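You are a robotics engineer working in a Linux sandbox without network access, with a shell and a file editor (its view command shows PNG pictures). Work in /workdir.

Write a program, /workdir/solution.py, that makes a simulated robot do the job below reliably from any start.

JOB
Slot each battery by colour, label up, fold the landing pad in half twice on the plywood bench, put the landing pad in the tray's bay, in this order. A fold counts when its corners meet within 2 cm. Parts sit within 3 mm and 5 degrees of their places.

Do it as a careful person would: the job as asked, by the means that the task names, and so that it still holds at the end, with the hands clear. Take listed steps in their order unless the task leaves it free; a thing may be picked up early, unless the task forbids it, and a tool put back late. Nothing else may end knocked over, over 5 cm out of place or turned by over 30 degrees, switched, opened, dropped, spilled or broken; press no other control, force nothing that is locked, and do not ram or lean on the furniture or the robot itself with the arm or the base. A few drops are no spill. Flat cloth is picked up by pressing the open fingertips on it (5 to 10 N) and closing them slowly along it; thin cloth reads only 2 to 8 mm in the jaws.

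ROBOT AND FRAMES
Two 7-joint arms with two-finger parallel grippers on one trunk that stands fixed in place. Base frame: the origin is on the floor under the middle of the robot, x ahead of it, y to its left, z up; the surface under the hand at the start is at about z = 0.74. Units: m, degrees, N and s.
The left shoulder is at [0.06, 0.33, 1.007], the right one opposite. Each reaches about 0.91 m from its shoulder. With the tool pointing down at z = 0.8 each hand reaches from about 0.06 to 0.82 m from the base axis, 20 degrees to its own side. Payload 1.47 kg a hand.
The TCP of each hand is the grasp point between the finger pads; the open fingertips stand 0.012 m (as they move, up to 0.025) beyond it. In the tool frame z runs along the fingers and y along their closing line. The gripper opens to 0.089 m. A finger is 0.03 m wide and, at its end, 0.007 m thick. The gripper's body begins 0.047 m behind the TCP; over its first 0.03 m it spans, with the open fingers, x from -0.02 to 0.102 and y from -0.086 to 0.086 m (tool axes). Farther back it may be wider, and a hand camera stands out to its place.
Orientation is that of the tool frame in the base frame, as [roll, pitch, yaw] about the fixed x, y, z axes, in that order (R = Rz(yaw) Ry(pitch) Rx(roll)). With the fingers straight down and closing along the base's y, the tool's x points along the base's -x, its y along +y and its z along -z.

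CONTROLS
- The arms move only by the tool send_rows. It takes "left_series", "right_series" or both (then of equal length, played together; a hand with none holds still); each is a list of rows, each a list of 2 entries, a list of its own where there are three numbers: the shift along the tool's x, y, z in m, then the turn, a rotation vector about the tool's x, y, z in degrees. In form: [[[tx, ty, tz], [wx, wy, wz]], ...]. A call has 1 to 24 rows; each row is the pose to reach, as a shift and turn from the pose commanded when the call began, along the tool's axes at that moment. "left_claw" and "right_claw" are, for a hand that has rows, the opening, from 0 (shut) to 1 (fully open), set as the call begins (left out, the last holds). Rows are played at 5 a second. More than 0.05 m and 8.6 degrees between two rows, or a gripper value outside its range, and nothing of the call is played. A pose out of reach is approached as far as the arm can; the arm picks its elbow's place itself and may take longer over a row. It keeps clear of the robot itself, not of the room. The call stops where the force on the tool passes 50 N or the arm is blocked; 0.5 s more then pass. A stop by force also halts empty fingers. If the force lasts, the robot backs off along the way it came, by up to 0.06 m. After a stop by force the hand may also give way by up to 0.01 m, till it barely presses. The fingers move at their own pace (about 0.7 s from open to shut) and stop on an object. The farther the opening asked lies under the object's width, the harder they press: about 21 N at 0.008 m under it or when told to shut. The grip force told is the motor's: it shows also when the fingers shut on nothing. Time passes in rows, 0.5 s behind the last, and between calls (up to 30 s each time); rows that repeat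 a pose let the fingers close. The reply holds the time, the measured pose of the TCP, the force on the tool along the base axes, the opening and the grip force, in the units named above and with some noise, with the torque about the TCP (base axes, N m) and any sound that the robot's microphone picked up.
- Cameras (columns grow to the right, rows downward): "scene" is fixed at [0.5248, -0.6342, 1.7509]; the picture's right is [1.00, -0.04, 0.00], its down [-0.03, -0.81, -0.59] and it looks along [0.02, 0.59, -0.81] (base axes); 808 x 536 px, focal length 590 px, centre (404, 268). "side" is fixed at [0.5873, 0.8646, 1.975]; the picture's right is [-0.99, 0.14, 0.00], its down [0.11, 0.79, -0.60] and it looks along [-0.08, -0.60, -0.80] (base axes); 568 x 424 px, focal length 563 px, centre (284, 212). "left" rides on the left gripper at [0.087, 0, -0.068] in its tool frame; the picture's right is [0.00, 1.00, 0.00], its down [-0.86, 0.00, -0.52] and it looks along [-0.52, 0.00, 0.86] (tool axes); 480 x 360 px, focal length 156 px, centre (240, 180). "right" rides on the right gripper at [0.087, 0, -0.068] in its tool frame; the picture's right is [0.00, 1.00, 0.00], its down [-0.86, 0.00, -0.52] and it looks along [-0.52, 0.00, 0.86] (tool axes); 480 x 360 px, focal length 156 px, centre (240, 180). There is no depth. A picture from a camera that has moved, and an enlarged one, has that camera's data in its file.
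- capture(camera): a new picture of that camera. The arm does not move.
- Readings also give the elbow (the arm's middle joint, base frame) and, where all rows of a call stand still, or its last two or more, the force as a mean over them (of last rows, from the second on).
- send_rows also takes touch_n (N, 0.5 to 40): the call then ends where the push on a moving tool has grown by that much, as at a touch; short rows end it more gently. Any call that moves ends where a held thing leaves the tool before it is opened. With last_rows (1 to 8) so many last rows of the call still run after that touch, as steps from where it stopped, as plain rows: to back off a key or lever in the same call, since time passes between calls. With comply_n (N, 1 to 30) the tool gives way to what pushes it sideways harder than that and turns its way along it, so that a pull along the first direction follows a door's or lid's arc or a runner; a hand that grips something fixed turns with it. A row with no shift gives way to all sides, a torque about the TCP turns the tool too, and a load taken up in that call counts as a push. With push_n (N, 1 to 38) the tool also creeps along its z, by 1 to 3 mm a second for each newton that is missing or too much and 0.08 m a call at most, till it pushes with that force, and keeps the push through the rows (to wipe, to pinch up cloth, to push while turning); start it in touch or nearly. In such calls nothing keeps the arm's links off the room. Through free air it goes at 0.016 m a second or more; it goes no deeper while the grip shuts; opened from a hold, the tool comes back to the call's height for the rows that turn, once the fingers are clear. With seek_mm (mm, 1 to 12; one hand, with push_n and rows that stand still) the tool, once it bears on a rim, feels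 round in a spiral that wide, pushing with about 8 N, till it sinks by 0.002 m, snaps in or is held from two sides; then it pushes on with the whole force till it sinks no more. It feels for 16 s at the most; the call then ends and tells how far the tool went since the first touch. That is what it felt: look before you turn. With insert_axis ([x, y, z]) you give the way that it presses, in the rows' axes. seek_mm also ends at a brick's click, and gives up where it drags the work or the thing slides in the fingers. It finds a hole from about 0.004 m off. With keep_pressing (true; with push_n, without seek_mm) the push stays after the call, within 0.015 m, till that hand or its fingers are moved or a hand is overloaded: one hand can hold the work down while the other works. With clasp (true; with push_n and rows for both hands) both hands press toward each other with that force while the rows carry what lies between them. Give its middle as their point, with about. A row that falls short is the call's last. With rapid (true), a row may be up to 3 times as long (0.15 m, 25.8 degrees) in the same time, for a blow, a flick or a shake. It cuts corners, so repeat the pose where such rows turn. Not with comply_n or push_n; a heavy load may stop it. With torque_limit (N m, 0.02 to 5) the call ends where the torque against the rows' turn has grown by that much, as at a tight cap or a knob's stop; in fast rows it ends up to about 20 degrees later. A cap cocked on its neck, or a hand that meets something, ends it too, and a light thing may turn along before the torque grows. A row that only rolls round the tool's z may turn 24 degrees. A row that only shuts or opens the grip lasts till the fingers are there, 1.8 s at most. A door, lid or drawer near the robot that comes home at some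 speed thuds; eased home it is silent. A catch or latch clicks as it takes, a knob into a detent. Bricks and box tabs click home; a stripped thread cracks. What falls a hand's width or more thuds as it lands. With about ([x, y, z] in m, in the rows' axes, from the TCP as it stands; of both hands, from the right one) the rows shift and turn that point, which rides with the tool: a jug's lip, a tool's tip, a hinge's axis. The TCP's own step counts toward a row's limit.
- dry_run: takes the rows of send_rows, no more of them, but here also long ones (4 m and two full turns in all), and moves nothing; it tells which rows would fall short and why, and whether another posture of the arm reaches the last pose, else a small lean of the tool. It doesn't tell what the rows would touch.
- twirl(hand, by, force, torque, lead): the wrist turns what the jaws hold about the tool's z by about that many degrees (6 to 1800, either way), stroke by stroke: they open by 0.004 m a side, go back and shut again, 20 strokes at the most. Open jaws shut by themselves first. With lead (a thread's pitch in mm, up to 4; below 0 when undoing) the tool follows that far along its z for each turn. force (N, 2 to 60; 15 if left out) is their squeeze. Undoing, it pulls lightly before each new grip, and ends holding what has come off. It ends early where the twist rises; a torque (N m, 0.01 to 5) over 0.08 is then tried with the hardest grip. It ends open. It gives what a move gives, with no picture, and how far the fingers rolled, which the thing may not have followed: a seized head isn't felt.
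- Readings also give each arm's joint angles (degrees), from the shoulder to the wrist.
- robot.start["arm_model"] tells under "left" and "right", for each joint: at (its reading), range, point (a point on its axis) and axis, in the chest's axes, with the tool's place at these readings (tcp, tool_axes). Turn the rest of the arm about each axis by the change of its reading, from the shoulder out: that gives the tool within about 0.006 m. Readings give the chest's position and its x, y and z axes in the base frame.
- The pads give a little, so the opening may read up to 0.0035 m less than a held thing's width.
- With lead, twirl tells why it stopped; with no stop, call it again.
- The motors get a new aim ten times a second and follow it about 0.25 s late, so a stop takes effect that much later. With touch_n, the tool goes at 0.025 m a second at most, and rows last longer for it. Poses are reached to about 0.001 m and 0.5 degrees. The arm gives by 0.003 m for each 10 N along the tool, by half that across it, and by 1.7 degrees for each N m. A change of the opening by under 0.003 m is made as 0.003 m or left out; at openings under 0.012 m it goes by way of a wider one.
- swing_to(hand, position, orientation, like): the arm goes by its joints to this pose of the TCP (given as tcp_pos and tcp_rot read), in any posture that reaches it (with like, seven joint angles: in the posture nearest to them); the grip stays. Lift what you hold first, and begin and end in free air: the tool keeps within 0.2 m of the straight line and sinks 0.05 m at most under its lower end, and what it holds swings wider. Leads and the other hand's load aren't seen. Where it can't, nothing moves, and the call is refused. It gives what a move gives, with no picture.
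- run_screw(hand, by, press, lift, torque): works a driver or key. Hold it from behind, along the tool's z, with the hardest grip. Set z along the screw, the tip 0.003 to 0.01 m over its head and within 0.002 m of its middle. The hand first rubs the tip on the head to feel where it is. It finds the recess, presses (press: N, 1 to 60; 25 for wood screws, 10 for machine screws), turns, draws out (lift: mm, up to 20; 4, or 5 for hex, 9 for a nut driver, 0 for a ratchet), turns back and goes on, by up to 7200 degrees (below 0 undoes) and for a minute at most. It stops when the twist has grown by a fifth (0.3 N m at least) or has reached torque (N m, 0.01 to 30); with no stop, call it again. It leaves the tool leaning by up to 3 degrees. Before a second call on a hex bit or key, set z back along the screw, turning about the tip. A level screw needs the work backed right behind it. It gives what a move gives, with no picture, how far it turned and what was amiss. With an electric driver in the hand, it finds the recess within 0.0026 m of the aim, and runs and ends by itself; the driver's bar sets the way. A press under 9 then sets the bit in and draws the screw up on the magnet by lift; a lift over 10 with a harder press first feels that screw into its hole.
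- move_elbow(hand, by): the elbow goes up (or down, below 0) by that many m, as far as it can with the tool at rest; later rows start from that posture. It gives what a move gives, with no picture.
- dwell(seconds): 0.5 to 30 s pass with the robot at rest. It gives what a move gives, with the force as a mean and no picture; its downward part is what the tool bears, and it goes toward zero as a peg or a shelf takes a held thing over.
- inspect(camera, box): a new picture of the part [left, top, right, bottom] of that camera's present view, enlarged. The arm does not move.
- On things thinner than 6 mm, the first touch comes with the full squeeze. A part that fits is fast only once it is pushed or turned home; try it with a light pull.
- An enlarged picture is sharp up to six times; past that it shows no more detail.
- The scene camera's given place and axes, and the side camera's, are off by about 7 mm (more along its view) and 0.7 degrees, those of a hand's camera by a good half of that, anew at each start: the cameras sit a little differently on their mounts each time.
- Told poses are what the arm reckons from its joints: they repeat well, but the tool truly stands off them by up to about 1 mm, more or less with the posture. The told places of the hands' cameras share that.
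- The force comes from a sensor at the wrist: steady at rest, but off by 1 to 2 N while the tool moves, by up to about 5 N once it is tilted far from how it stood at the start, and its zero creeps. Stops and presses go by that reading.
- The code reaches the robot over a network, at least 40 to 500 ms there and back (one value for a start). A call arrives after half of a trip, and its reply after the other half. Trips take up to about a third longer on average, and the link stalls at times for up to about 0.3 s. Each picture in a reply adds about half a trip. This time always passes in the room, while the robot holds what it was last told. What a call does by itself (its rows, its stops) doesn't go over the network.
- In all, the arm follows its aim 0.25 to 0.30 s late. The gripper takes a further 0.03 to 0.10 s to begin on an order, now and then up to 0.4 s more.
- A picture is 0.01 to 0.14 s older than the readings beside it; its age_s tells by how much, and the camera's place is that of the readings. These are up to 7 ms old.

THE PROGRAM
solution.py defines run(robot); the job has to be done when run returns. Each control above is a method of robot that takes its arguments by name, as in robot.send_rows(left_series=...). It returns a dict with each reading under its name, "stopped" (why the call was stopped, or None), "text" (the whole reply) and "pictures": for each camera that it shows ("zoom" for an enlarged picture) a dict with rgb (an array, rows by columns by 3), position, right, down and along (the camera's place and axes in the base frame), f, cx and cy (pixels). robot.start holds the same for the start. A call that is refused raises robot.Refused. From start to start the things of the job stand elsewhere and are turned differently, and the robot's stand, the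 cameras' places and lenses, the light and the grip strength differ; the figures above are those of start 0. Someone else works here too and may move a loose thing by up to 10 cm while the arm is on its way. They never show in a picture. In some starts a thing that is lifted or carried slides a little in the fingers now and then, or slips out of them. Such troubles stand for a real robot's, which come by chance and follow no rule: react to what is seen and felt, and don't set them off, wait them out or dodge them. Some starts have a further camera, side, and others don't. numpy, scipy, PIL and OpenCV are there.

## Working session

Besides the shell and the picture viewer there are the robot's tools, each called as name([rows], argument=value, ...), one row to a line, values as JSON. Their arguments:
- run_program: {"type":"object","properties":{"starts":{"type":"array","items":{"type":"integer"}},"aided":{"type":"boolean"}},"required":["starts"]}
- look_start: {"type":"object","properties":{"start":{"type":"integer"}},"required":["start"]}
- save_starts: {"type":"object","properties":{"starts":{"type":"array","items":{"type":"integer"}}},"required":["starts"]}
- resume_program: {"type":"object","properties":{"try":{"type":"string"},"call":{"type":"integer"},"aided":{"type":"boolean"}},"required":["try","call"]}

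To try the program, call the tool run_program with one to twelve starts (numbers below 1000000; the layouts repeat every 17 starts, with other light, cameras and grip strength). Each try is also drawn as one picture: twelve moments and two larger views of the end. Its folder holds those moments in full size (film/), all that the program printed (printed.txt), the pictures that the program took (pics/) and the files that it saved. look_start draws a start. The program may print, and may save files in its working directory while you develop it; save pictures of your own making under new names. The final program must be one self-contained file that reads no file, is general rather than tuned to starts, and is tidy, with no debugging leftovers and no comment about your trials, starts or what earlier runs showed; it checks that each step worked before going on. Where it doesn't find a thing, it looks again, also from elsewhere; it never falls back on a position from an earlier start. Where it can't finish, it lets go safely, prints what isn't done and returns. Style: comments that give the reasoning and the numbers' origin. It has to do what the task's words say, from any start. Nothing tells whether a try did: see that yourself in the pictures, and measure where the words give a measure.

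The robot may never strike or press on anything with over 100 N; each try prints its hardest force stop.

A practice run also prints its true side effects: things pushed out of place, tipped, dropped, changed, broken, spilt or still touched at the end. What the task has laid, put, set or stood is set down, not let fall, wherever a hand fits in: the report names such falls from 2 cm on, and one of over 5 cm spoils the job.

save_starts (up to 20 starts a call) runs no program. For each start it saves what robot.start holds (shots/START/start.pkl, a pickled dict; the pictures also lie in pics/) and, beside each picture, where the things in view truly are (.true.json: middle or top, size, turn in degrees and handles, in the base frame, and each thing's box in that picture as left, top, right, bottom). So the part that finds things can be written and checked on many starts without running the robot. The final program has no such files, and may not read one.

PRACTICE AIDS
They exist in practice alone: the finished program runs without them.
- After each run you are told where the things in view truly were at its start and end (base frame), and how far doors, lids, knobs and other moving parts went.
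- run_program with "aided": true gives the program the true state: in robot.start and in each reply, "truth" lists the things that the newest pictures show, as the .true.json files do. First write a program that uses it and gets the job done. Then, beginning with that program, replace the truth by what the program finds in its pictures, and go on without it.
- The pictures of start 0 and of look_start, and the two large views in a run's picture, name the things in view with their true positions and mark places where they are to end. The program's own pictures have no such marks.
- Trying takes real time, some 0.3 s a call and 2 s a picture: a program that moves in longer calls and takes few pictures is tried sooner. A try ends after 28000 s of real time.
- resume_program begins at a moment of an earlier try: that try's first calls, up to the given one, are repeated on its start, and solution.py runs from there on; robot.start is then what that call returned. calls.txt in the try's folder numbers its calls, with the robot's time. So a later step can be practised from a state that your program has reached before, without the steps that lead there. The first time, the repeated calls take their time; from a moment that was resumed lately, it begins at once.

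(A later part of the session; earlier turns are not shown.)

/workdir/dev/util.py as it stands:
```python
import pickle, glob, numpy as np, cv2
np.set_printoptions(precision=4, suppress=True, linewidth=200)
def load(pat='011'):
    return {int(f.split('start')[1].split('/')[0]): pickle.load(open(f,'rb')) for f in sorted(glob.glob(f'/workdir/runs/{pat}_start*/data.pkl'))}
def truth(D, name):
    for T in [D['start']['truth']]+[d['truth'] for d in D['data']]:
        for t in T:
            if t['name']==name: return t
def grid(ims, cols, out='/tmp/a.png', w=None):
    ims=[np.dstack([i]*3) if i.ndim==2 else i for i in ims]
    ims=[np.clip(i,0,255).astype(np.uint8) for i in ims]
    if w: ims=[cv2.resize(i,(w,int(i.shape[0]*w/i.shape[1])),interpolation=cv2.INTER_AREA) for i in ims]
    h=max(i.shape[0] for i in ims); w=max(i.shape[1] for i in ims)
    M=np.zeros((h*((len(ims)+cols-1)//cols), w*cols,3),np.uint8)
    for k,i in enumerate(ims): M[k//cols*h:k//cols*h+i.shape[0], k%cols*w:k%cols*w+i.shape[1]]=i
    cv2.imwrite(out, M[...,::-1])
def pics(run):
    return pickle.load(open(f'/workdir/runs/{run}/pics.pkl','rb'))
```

```bash
cd /workdir; python - <<'E'
import sys; sys.path.insert(0,'dev')
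from util import *
ims=[]
for s,ks in ((4,(0,1,2,3)),(6,(0,3)),(8,(4,5)),(10,(8,))):
    P=pics(f'013_start{s}'); ns=[n for n in P if 'inhand' in P[n]['where'] and P[n]['pic']['f']>160]
    ims+=[np.clip((P[ns[k]]['pic']['rgb']/255.)**0.7*300,0,255) for k in ks]
grid(ims,3)
E
grep -E "^(cal|gripped|over|  INS|0\.)" runs/013_start4/log.txt runs/013_start6/log.txt | cut -c1-250;  grep -E "SLIP" -B8 runs/013_start6/log.txt | cut -c1-250 | head -12
```

```text
runs/013_start4/log.txt:0.7848156 [ 0.5078 -0.445   0.7701 -0.0609  0.    ] 27
runs/013_start4/log.txt:0.7569549 [ 0.503  -0.4469  0.7566 -0.1194  0.    ] 64
runs/013_start4/log.txt:0.8177517 [ 0.5039 -0.4512  0.7566 -0.0811  0.    ] 58
runs/013_start4/log.txt:0.7042855 [ 0.5034 -0.452   0.7556 -0.0598  0.    ] 62
runs/013_start4/log.txt:cal [ 0.5057 -0.4489  0.77    0.0347  0.    ] [ 0.0018  0.0039 -0.0131 -0.1941  0.0673 -0.1193] 218
runs/013_start4/log.txt:gripped 0.76 fixed [ 0.618  -0.5458  8.6002] 0.09 14 free [-0.0569 -0.6     9.1953] 0.06 0.16 14 {'name': 'pink flight pack', 'centre': [0.568, -0.121, 0.757], 'size': [0.062, 0.034, 0.033], 'yaw': -113.0, 'tilt': 0, 'foot_top
runs/013_start4/log.txt:over 0.73 fixed [-0.2688 -0.9119  9.218 ] -0.12 15 free [ 0.2178 -0.912   8.6907] -0.16 0.51 15 {'name': 'pink flight pack', 'centre': [0.537, -0.413, 0.791], 'size': [0.062, 0.034, 0.033], 'yaw': -90.0, 'tilt': 0, 'foot_top_z
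runs/013_start4/log.txt:  INSERT 0 True [ 0.6387 -0.2294]
runs/013_start4/log.txt:gripped 0.73 fixed [ 0.3718 -0.523   5.8039] -0.06 15 free [ 0.1871 -0.522   5.93  ] -0.06 0.19 15 {'name': 'blue flight pack', 'centre': [0.649, -0.054, 0.757], 'size': [0.062, 0.034, 0.033], 'yaw': -75.0, 'tilt': 0, 'foot_to
runs/013_start4/log.txt:over 0.44 fixed [-0.3362 -0.5913  5.9103] -0.14 16 free [ 0.7058 -0.5622  4.9525] -0.09 -0.1 16 {'name': 'blue flight pack', 'centre': [0.536, -0.562, 0.792], 'size': [0.062, 0.034, 0.033], 'yaw': -90.0, 'tilt': 1, 'foot_top_z
runs/013_start4/log.txt:  INSERT 0 True [-0.4645  0.3595]
runs/013_start6/log.txt:0.982093 [ 0.5053 -0.4512  0.7702 -0.1142  0.    ] 56
runs/013_start6/log.txt:0.9790325 [ 0.5051 -0.4498  0.7716 -0.0872  0.    ] 64
runs/013_start6/log.txt:0.97962296 [ 0.5042 -0.4491  0.7718 -0.0851  0.    ] 57
runs/013_start6/log.txt:0.9809444 [ 0.504  -0.4507  0.7698  0.0023  0.    ] 56
runs/013_start6/log.txt:cal [ 0.5047 -0.4503  0.77   -0.0101  0.    ] [ 0.0004 -0.0019  0.0009 -0.4587  0.054  -0.0711] 239
runs/013_start6/log.txt:gripped 0.37 fixed [ 1.7416 -1.2398  7.9052] -9.14 5 free [ 6.3813 -0.4401  4.3764] -9.64 -0.4 6 {'name': 'white flight pack', 'centre': [0.488, -0.163, 0.756], 'size': [0.062, 0.034, 0.033], 'yaw': -62.0, 'tilt': 0, 'foot_top
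runs/013_start6/log.txt:gripped 0.69 fixed [ 0.4547 -0.8548  8.8993] 0.17 13 free [-0.1262 -0.8726  9.3719] 0.13 -0.02 13 {'name': 'pink flight pack', 'centre': [0.569, -0.061, 0.756], 'size': [0.062, 0.034, 0.033], 'yaw': -112.0, 'tilt': 0, 'foot_to
runs/013_start6/log.txt:over 0.76 fixed [-0.0601 -1.3889  9.3411] 0.09 15 free [ 0.0115 -1.3899  9.3472] 0.08 -0.45 15 {'name': 'pink flight pack', 'centre': [0.536, -0.414, 0.792], 'size': [0.062, 0.034, 0.033], 'yaw': -90.0, 'tilt': 0, 'foot_top_z'
runs/013_start6/log.txt:  INSERT 0 True [ 0.2312 -0.2536]
runs/013_start6/log.txt:gripped 0.59 fixed [-1.0043 -1.3614  9.9989] 0.1 14 free [-1.0215 -1.3614 10.0079] 0.08 0.08 14 {'name': 'blue flight pack', 'centre': [0.665, -0.069, 0.756], 'size': [0.062, 0.034, 0.033], 'yaw': -88.0, 'tilt': 0, 'foot_top_z
runs/013_start6/log.txt:over 0.56 fixed [-1.094  -1.4414  9.9768] -0.29 15 free [-1.0988 -1.4198  9.996 ] -0.5 -0.34 16 {'name': 'blue flight pack', 'centre': [0.536, -0.563, 0.792], 'size': [0.062, 0.034, 0.033], 'yaw': -90.0, 'tilt': 1, 'foot_top_z
runs/013_start6/log.txt:  INSERT 0 False [-0.7076  0.3834]
runs/013_start6/log.txt:over 0.58 fixed [-1.0579 -1.1008  9.9779] -0.07 16 free [-1.389  -1.0897 10.3737] -0.19 -0.61 16 {'name': 'blue flight pack', 'centre': [0.537, -0.563, 0.791], 'size': [0.062, 0.034, 0.033], 'yaw': -89.0, 'tilt': 1, 'foot_top_
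runs/013_start6/log.txt:  INSERT 1 False [-0.1628 -1.2074]
runs/013_start6/log.txt:over 0.57 fixed [-1.1118 -1.0121  9.9783] -0.01 16 free [-1.0236 -0.9885 10.0022] -0.24 -0.49 16 {'name': 'blue flight pack', 'centre': [0.537, -0.562, 0.792], 'size': [0.062, 0.034, 0.033], 'yaw': -89.0, 'tilt': 1, 'foot_top_
runs/013_start6/log.txt:  INSERT 2 True [0.3242 0.4244]
hover white [ 0.5613 -0.2039  0.773 ] 288.2811140395414 16 {'name': 'white flight pack', 'centre': [0.563, -0.204, 0.756], 'size': [0.062, 0.034, 0.033], 'yaw': -72.0, 'tilt': 0, 'foot_top_z': [0.74, 0.773]}
#22 33.2  [] {} r: [0.5619, -0.2041, 0.805] [-179.9, -0.1, 108.5] F[-0.1, 0.0, -0.1] w0.0476/0.1  
#23 34.9  [] {'touch_n': 4} r: [0.5613, -0.2036, 0.7814] [-179.9, -0.1, 108.4] F[0.0, 0.0, -0.1] w0.0476/0.2  
#24 36.0  [set_opening] {'right_claw': 0.0} r: [0.5609, -0.2035, 0.7809] [-179.9, -0.1, 108.3] F[-0.1, 0.1, -0.2] w0.0/21.4  
#25 capture {'camera': 'right'} [look<inhand]
#26 inspect {'camera': 'right', 'box': [151, 127, 368, 290]} [look<inhand]
gripped 0.37 fixed [ 1.7416 -1.2398  7.9052] -9.14 5 free [ 6.3813 -0.4401  4.3764] -9.64 -0.4 6 {'name': 'white flight pack', 'centre': [0.488, -0.163, 0.756], 'size': [0.062, 0.034, 0.033], 'yaw': -62.0, 'tilt': 0, 'foot_top_z': [0.74, 0.773]}
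#27 41.3  [] {} r: [0.5357, -0.487, 0.8165] [-179.9, -0.1, 89.8] F[0.0, -0.1, 0.2] w0.0/21.5  
SLIP {'name': 'white flight pack', 'centre': [0.488, -0.163, 0.756], 'size': [0.062, 0.034, 0.033], 'yaw': -62.0, 'tilt': 0, 'foot_top_z': [0.74, 0.773]}
#28 capture {'camera': 'right'} [look]
#29 capture {'camera': 'scene'} [look]
#30 inspect {'camera': 'scene', 'box': [265, 190, 473, 328]} [look]
```

View /tmp/a.png

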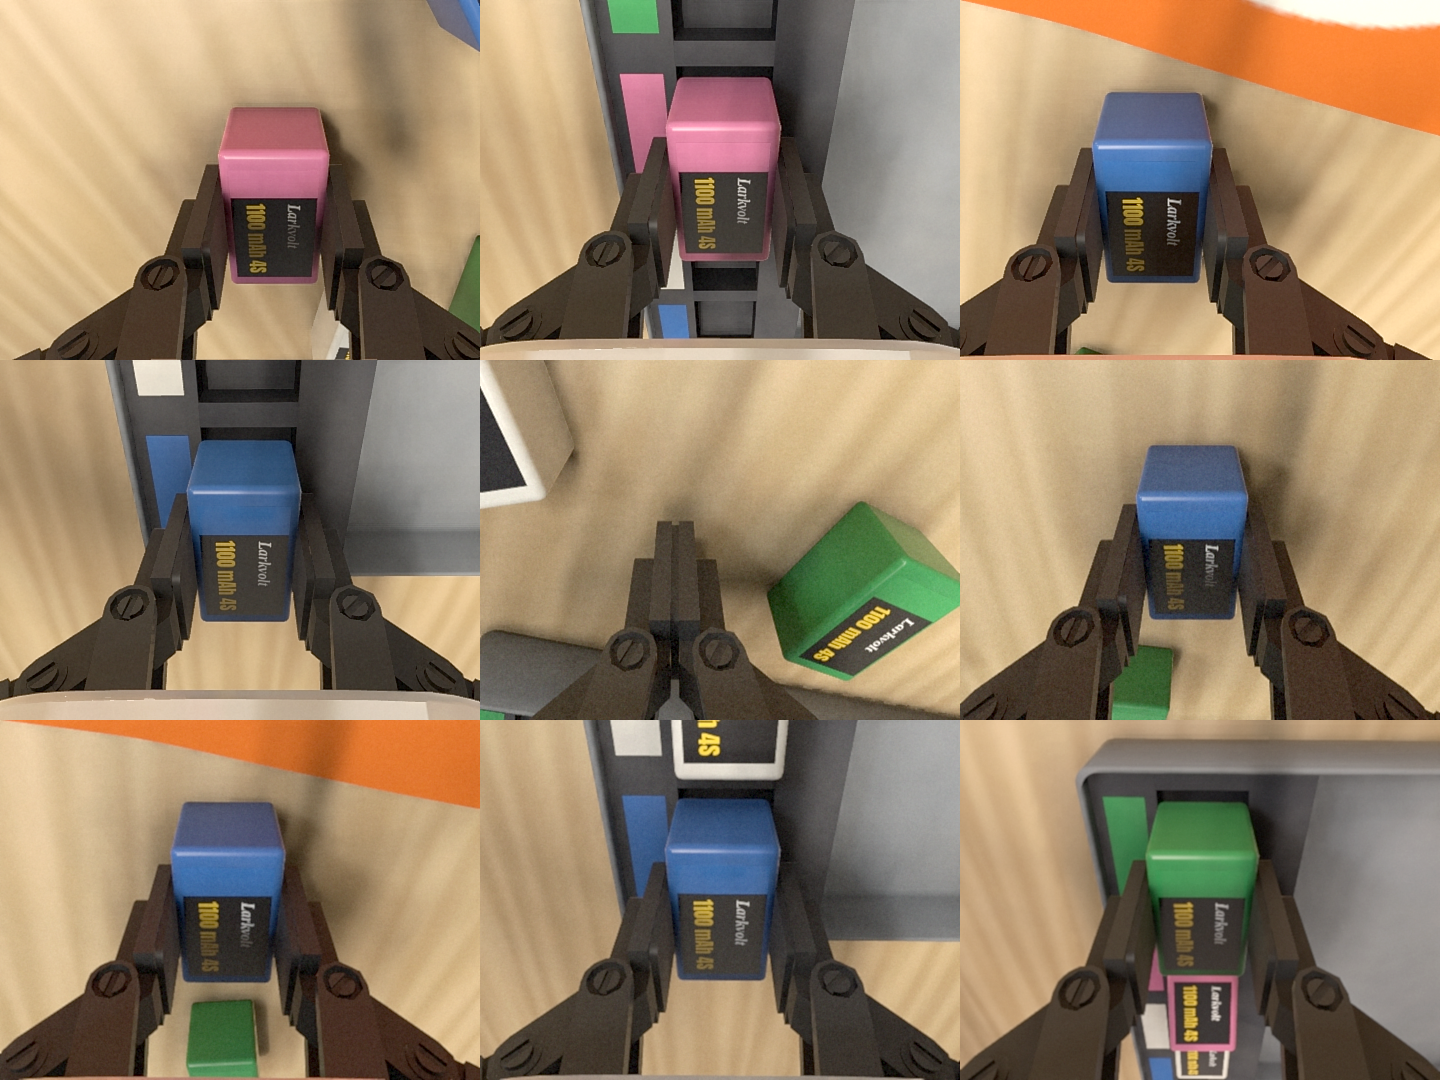

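```bash
cd /workdir; grep -A12 "hover blue" runs/013_start4/log.txt | cut -c1-200 | head -24; grep -h "INSERT" runs/013_start*/log.txt | tr -d '[]' | awk '{print $2,$3,$4,$5}' | column -c 160; grep -h "^cal" runs/013_start*/log.txt; python - <<'E'
import pickle,numpy as np
from scipy.spatial.transform import Rotation as R
for s in range(17):
    S=pickle.load(open(f'/workdir/shots/{s}/start.pkl','rb'))
    o=[]
    for h in('left','right'):
        p=S['pictures'][h]; r=R.from_euler('xyz',S[h+'_tcp_rot'],degrees=True).inv()
        o+=[r.apply(np.array(p['position'])-S[h+'_tcp_pos']).round(3),r.apply(p['along']).round(2),round(p['f'],1)]
    print(s,*o,S['left_tcp_pos'],S['right_tcp_pos'])
E
```

```text
hover blue [ 0.65   -0.0518  0.773 ] 284.6152001285513 16 {'name': 'blue flight pack', 'centre': [0.651, -0.054, 0.756], 'size': [0.062, 0.034, 0.033], 'yaw': -75.0, 'tilt': 0, 'foot_top_z': [0.74, 0.
#39 61.9  [] {} r: [0.6502, -0.0509, 0.8086] [179.7, 0.0, 105.0] F[0.0, 0.1, 0.9] w0.0483/0.1  
#40 63.9  [] {'touch_n': 4} r: [0.6488, -0.0521, 0.7783] [-179.7, -0.3, 104.5] F[0.1, -0.4, -0.2] w0.0483/0.1  
#41 65.5  [set_opening] {'right_claw': 0.0} r: [0.6489, -0.052, 0.7788] [-179.8, -0.3, 104.5] F[-0.2, -0.3, 0.0] w0.0339/27.6  
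#42 capture {'camera': 'right'} [look<inhand]
#43 inspect {'camera': 'right', 'box': [158, 130, 356, 279]} [look<inhand]
gripped 0.73 fixed [ 0.3718 -0.523   5.8039] -0.06 15 free [ 0.1871 -0.522   5.93  ] -0.06 0.19 15 {'name': 'blue flight pack', 'centre': [0.649, -0.054, 0.757], 'size': [0.062, 0.034, 0.033], 'yaw': 
#44 72.2  [] {} r: [0.4296, -0.4705, 0.8235] [179.9, 0.1, 89.7] F[0.0, -0.3, -1.3] w0.0339/27.5  
#45 74.7  [] {} r: [0.5359, -0.5598, 0.8138] [179.8, 0.1, 89.7] F[-0.1, -0.1, -1.7] w0.0339/27.5  
#46 capture {'camera': 'right'} [look<inhand]
#47 inspect {'camera': 'right', 'box': [131, 133, 340, 290]} [look<inhand]
over 0.44 fixed [-0.3362 -0.5913  5.9103] -0.14 16 free [ 0.7058 -0.5622  4.9525] -0.09 -0.1 16 {'name': 'blue flight pack', 'centre': [0.536, -0.562, 0.792], 'size': [0.062, 0.034, 0.033], 'yaw': -90
  tray [0.0171 0.1345 0.111 ] 15
cal [ 0.5057 -0.4495  0.77   -0.0973  0.    ] [ 0.0036 -0.0012  0.0037 -0.3234  0.2147 -0.111 ] 234
cal [ 0.5078 -0.3998  0.77    0.0287  0.    ] [-0.0001 -0.0023  0.0061  0.26    0.1885 -0.2786] 186
cal [ 0.5071 -0.4496  0.77    0.1063  0.    ] [-0.0022 -0.0028  0.0075  0.1139  0.2202 -0.3375] 245
cal [ 0.5054 -0.301   0.77    0.0145  0.    ] [-0.004   0.0005  0.0002  0.1995 -0.1595 -0.1072] 232
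cal [ 0.505  -0.3995  0.77   -0.0394  0.    ] [ 0.0016 -0.0007  0.0031 -0.234  -0.1356  0.2327] 242
cal [ 0.5055 -0.3499  0.77    0.2105  0.    ] [-0.0015 -0.0031 -0.0046  0.4822  0.6244  0.0903] 213
cal [ 0.506  -0.3514  0.77    0.1019  0.    ] [ 0.0023 -0.0072  0.0076 -0.1672 -0.3556  0.0398] 204
cal [ 0.5057 -0.4489  0.77    0.0347  0.    ] [ 0.0018  0.0039 -0.0131 -0.1941  0.0673 -0.1193] 218
cal [ 0.5062 -0.4008  0.77   -0.2129  0.    ] [ 0.0024 -0.0009 -0.0045  0.0923 -0.224  -0.1615] 230
cal [ 0.5047 -0.4503  0.77   -0.0101  0.    ] [ 0.0004 -0.0019  0.0009 -0.4587  0.054  -0.0711] 239
cal [ 0.5054 -0.351   0.77   -0.0333  0.    ] [-0.0002  0.0016 -0.0058  0.0935  0.0366 -0.3716] 222
cal [ 0.5056 -0.4025  0.77   -0.0795  0.    ] [-0.0021  0.001   0.005   0.0341 -0.243   0.4693] 231
0 [ 0.087 -0.001 -0.068] [-0.52 -0.    0.86] 155.5 [ 0.086 -0.001 -0.068] [-0.52  0.    0.85] 155.5 [0.4259, 0.1819, 1.0563] [0.416, -0.203, 1.0591]
1 [ 0.086  0.    -0.068] [-0.52  0.    0.86] 155.5 [ 0.087  0.001 -0.068] [-0.52  0.    0.86] 155.5 [0.4456, 0.1253, 1.0522] [0.5548, -0.3392, 0.9904]
2 [ 0.087  0.    -0.068] [-0.52 -0.    0.86] 155.5 [ 0.087 -0.001 -0.068] [-0.52 -0.    0.86] 155.5 [0.4228, 0.1887, 1.0423] [0.4314, -0.1689, 1.0441]
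3 [ 0.086 -0.001 -0.068] [-0.52  0.    0.86] 155.5 [ 0.086 -0.001 -0.068] [-0.52  0.    0.86] 155.5 [0.4386, 0.1477, 1.0467] [0.4098, -0.216, 1.0921]
4 [ 0.087  0.    -0.069] [-0.52  0.    0.86] 155.5 [ 0.085  0.    -0.064] [-0.52  0.    0.86] 155.5 [0.4486, 0.1136, 1.0256] [0.4252, -0.2493, 1.0548]
5 [ 0.087 -0.    -0.068] [-0.52 -0.    0.86] 155.5 [ 0.087 -0.001 -0.068] [-0.52 -0.    0.86] 155.5 [0.4453, 0.1259, 1.0288] [0.4172, -0.2004, 1.0469]
6 [ 0.087  0.    -0.068] [-0.52  0.    0.86] 155.5 [ 0.088  0.    -0.067] [-0.52 -0.    0.86] 155.5 [0.3865, 0.063, 1.0733] [0.4095, -0.3103, 1.0467]
7 [ 0.087 -0.001 -0.069] [-0.52  0.    0.85] 155.5 [ 0.086 -0.001 -0.068] [-0.52 -0.    0.85] 155.5 [0.4163, 0.2038, 1.0315] [0.4639, -0.1861, 0.9904]
8 [ 0.087  0.    -0.068] [-0.52  0.    0.86] 155.5 [ 0.088 -0.001 -0.068] [-0.52  0.    0.86] 155.5 [0.4164, 0.2019, 1.0922] [0.4222, -0.1917, 1.02]
9 [ 0.087 -0.    -0.068] [-0.52  0.    0.86] 155.5 [ 0.086 -0.001 -0.068] [-0.52 -0.    0.86] 155.5 [0.4506, 0.104, 0.9869] [0.5646, -0.3346, 1.0103]
10 [ 0.086  0.    -0.068] [-0.52 -0.    0.86] 155.5 [ 0.086  0.001 -0.068] [-0.52  0.    0.86] 155.5 [0.4504, 0.1101, 1.0504] [0.4689, -0.2614, 0.9988]
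11 [ 0.087  0.    -0.068] [-0.52  0.    0.86] 155.5 [ 0.086  0.    -0.068] [-0.52  0.    0.86] 155.5 [0.4511, 0.1027, 1.0051] [0.3928, -0.2447, 1.0923]
12 [ 0.087 -0.    -0.068] [-0.52 -0.    0.86] 155.5 [ 0.087 -0.001 -0.068] [-0.52 -0.    0.86] 155.5 [0.4022, 0.2273, 1.0319] [0.4335, -0.1622, 1.0511]
13 [ 0.087 -0.001 -0.069] [-0.52  0.    0.86] 155.5 [ 0.087 -0.001 -0.068] [-0.52  0.    0.86] 155.5 [0.415, 0.205, 1.0699] [0.4236, -0.1868, 1.0143]
14 [ 0.087  0.    -0.068] [-0.52 -0.    0.86] 155.5 [ 0.087  0.    -0.068] [-0.52 -0.    0.86] 155.5 [0.4789, 0.1154, 0.9839] [0.4483, -0.2107, 1.0092]
15 [ 0.087  0.    -0.069] [-0.52 -0.    0.86] 155.5 [ 0.087  0.    -0.068] [-0.52 -0.    0.86] 155.5 [0.4345, 0.1605, 0.9959] [0.425, -0.1834, 1.0133]
16 [ 0.086 -0.    -0.068] [-0.52  0.    0.86] 155.5 [ 0.086  0.001 -0.068] [-0.52  0.    0.86] 155.5 [0.4462, 0.1215, 1.0165] [0.372, -0.276, 1.0782]bash: column: command not found
```

```bash
cd /workdir; for f in runs/013_start*/log.txt; do echo -n "$f: "; grep -h "INSERT" $f | tr -d '[]' | awk '{printf "%s%s(%.1f,%.1f) ", $2,substr($3,1,1),$4,$5}'; echo; done; grep -A14 "^over" runs/013_start14/log.txt | grep -v -E "capture|inspect|TEXT" | cut -c1-200 | sed -n 12,48p
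```

```text
runs/013_start1/log.txt: 0T(0.7,-0.1) 0F(-0.3,-0.2) 1T(0.8,0.2) 
runs/013_start10/log.txt: 0F(0.6,-0.0) 1F(0.1,1.0) 2F(-0.0,-0.4) 3F(0.6,-0.5) 0T(-0.0,0.4) 0T(0.0,-0.2) 0T(0.5,-0.2) 
runs/013_start11/log.txt: 0T(0.6,-0.0) 
runs/013_start13/log.txt: 0T(0.2,0.3) 
runs/013_start14/log.txt: 0T(0.4,-0.0) 0F(-0.1,0.0) 1F(0.4,0.1) 2F(0.2,-0.2) 3F(-0.0,-0.6) 0T(-0.4,0.5) 0T(0.0,0.0) 
runs/013_start15/log.txt: 0T(0.4,0.5) 0T(0.1,-0.3) 0T(0.1,-0.1) 0T(0.0,-0.1) 
runs/013_start2/log.txt: 0F(-0.1,0.2) 1F(0.3,-0.1) 2F(-0.2,-0.7) 3F(0.2,-0.6) 0T(0.8,0.5) 0T(0.1,0.5) 0F(0.5,0.2) 1F(0.4,0.5) 2F(-0.3,-0.3) 3F(0.8,0.2) 
runs/013_start4/log.txt: 0T(0.6,-0.2) 0T(-0.5,0.4) 
runs/013_start5/log.txt: 0T(0.4,0.1) 0T(0.3,-0.1) 0T(-0.2,-0.1) 0T(-0.2,0.3) 
runs/013_start6/log.txt: 0T(0.2,-0.3) 0F(-0.7,0.4) 1F(-0.2,-1.2) 2T(0.3,0.4) 
runs/013_start8/log.txt: 0T(0.7,0.2) 0T(0.5,-0.2) 0T(0.1,-0.0) 0T(0.5,0.3) 
runs/013_start9/log.txt: 0T(-0.1,0.3) 0T(0.3,0.3) 
over 0.32 fixed [-4.5683 -9.9884 -1.9559] 2.92 6 free [ 0.7185 -9.8878  0.4718] 2.09 -13.37 7 {'name': 'pink flight pack', 'centre': [0.535, -0.364, 0.791], 'size': [0.062, 0.034, 0.033], 'yaw': -90.0
  tray [ 0.1864 -0.0269  0.0219] 32
  err [11.0687 -0.4184] -1.806825891496203
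#48 68.6  [] {} r: [0.5453, -0.3632, 0.8157] [-179.8, 0.2, 88.1] F[-0.1, -0.1, -1.3] w0.034/27.8  
#49 69.9  [] {'touch_n': 3} r: [0.546, -0.3633, 0.8124] [-179.9, 0.1, 88.2] F[0.0, 0.1, -0.3] w0.034/28.1 STOP stopped in row 3 (right hand): the force on the tool changed by as much as was asked; the
  INSERT 0 False [-0.0687  0.0184]
#50 70.9  [] {} r: [0.5459, -0.3634, 0.8161] [-179.9, 0.1, 87.7] F[-0.1, 0.0, -1.4] w0.034/28.1  
no label
  tray [-0.3097 -0.1483  0.0427] 31
  err [-10.2666  -8.5223] 2.565086365375919
#53 72.5  [] {} r: [0.5349, -0.3711, 0.8168] [-179.9, 0.1, 90.0] F[-0.6, -0.2, -1.5] w0.034/28.0  
#54 73.9  [] {'touch_n': 3} r: [0.536, -0.3718, 0.812] [-179.9, 0.2, 89.9] F[-0.1, -0.3, -0.5] w0.034/27.8 STOP stopped in row 4 (right hand): the force on the tool changed by as much as was asked; th
--
over 0.59 fixed [ 0.6646 -0.8619  8.7393] -0.57 16 free [ 1.011  -0.8605  8.3907] -0.57 0.45 16 {'name': 'blue flight pack', 'centre': [0.536, -0.511, 0.791], 'size': [0.062, 0.034, 0.033], 'yaw': -90
  tray [ 0.6036 -0.1801  0.0018] 16
  err [ 1.5457 -1.1555] 0.6348547221997478
#82 105.8  [] {} r: [0.5377, -0.5117, 0.8164] [179.8, -0.2, 90.4] F[0.2, -0.1, -1.3] w0.034/27.6  
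#83 108.3  [] {'touch_n': 3} r: [0.5369, -0.5113, 0.7974] [179.8, -0.3, 90.4] F[0.3, 0.1, 0.1] w0.034/27.4 STOP stopped in row 8 (right hand): the force on the tool changed by as much as was asked; th
  INSERT 0 True [-0.4457  0.4555]
#84 109.4  [set_opening] {'right_claw': 0.49} r: [0.5369, -0.5113, 0.7974] [179.8, -0.3, 90.4] F[0.1, -0.1, 0.0] w0.0443/0.0  
#85 110.5  [] {} r: [0.5378, -0.5116, 0.8504] [179.7, -0.2, 90.4] F[0.4, 0.1, -0.5] w0.0443/0.1  
slotted [-0.3818 -0.1474 18.7685] [270.0364   0.2025] 16 {'name': 'blue flight pack', 'centre': [0.537, -0.512, 0.772], 'size': [0.062, 0.034, 0.033], 'yaw': -90.0, 'tilt': 0, 'foot_top_z': [0.756, 0.
#88 114.9  [] {'right_claw': 0.54} r: [0.6633, -0.1382, 0.8392] [-179.7, 0.1, 115.9] F[-0.1, -0.2, -0.2] w0.0483/0.1  
--
over 0.58 fixed [-0.801  -1.0924  8.6766] -0.36 13 free [-1.022  -1.0909  8.8495] -0.34 -0.07 13 {'name': 'green flight pack', 'centre': [0.536, -0.291, 0.791], 'size': [0.062, 0.034, 0.033], 'yaw': -
  tray [0.1989 1.4704 0.0299] 31
  err [1.1784 2.8893] 0.33007990208182036
#99 128.2  [] {} r: [0.5372, -0.2857, 0.8157] [179.9, 0.1, 90.5] F[-0.2, 0.1, -1.7] w0.034/28.1  
#100 130.6  [] {'touch_n': 3} r: [0.5373, -0.286, 0.7972] [179.9, 0.0, 90.4] F[0.4, -0.5, -0.8] w0.034/28.0 STOP stopped in row 8 (right hand): the force on the tool changed by as much as was asked; t
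  INSERT 0 True [0.0216 0.0107]
#101 131.8  [set_opening] {'right_claw': 0.49} r: [0.5372, -0.2859, 0.7972] [179.9, 0.0, 90.4] F[0.2, -0.4, -0.7] w0.0443/0.1  
#102 133.1  [] {} r: [0.5367, -0.286, 0.8498] [179.9, 0.0, 90.5] F[-0.1, 0.1, -0.1] w0.0443/0.0  
slotted [ 0.5892 -0.2724 18.756 ] [270.0955   0.2333] 16 {'name': 'green flight pack', 'centre': [0.538, -0.288, 0.772], 'size': [0.062, 0.034, 0.033], 'yaw': -90.0, 'tilt': 0, 'foot_top_z': [0.756, 0
```

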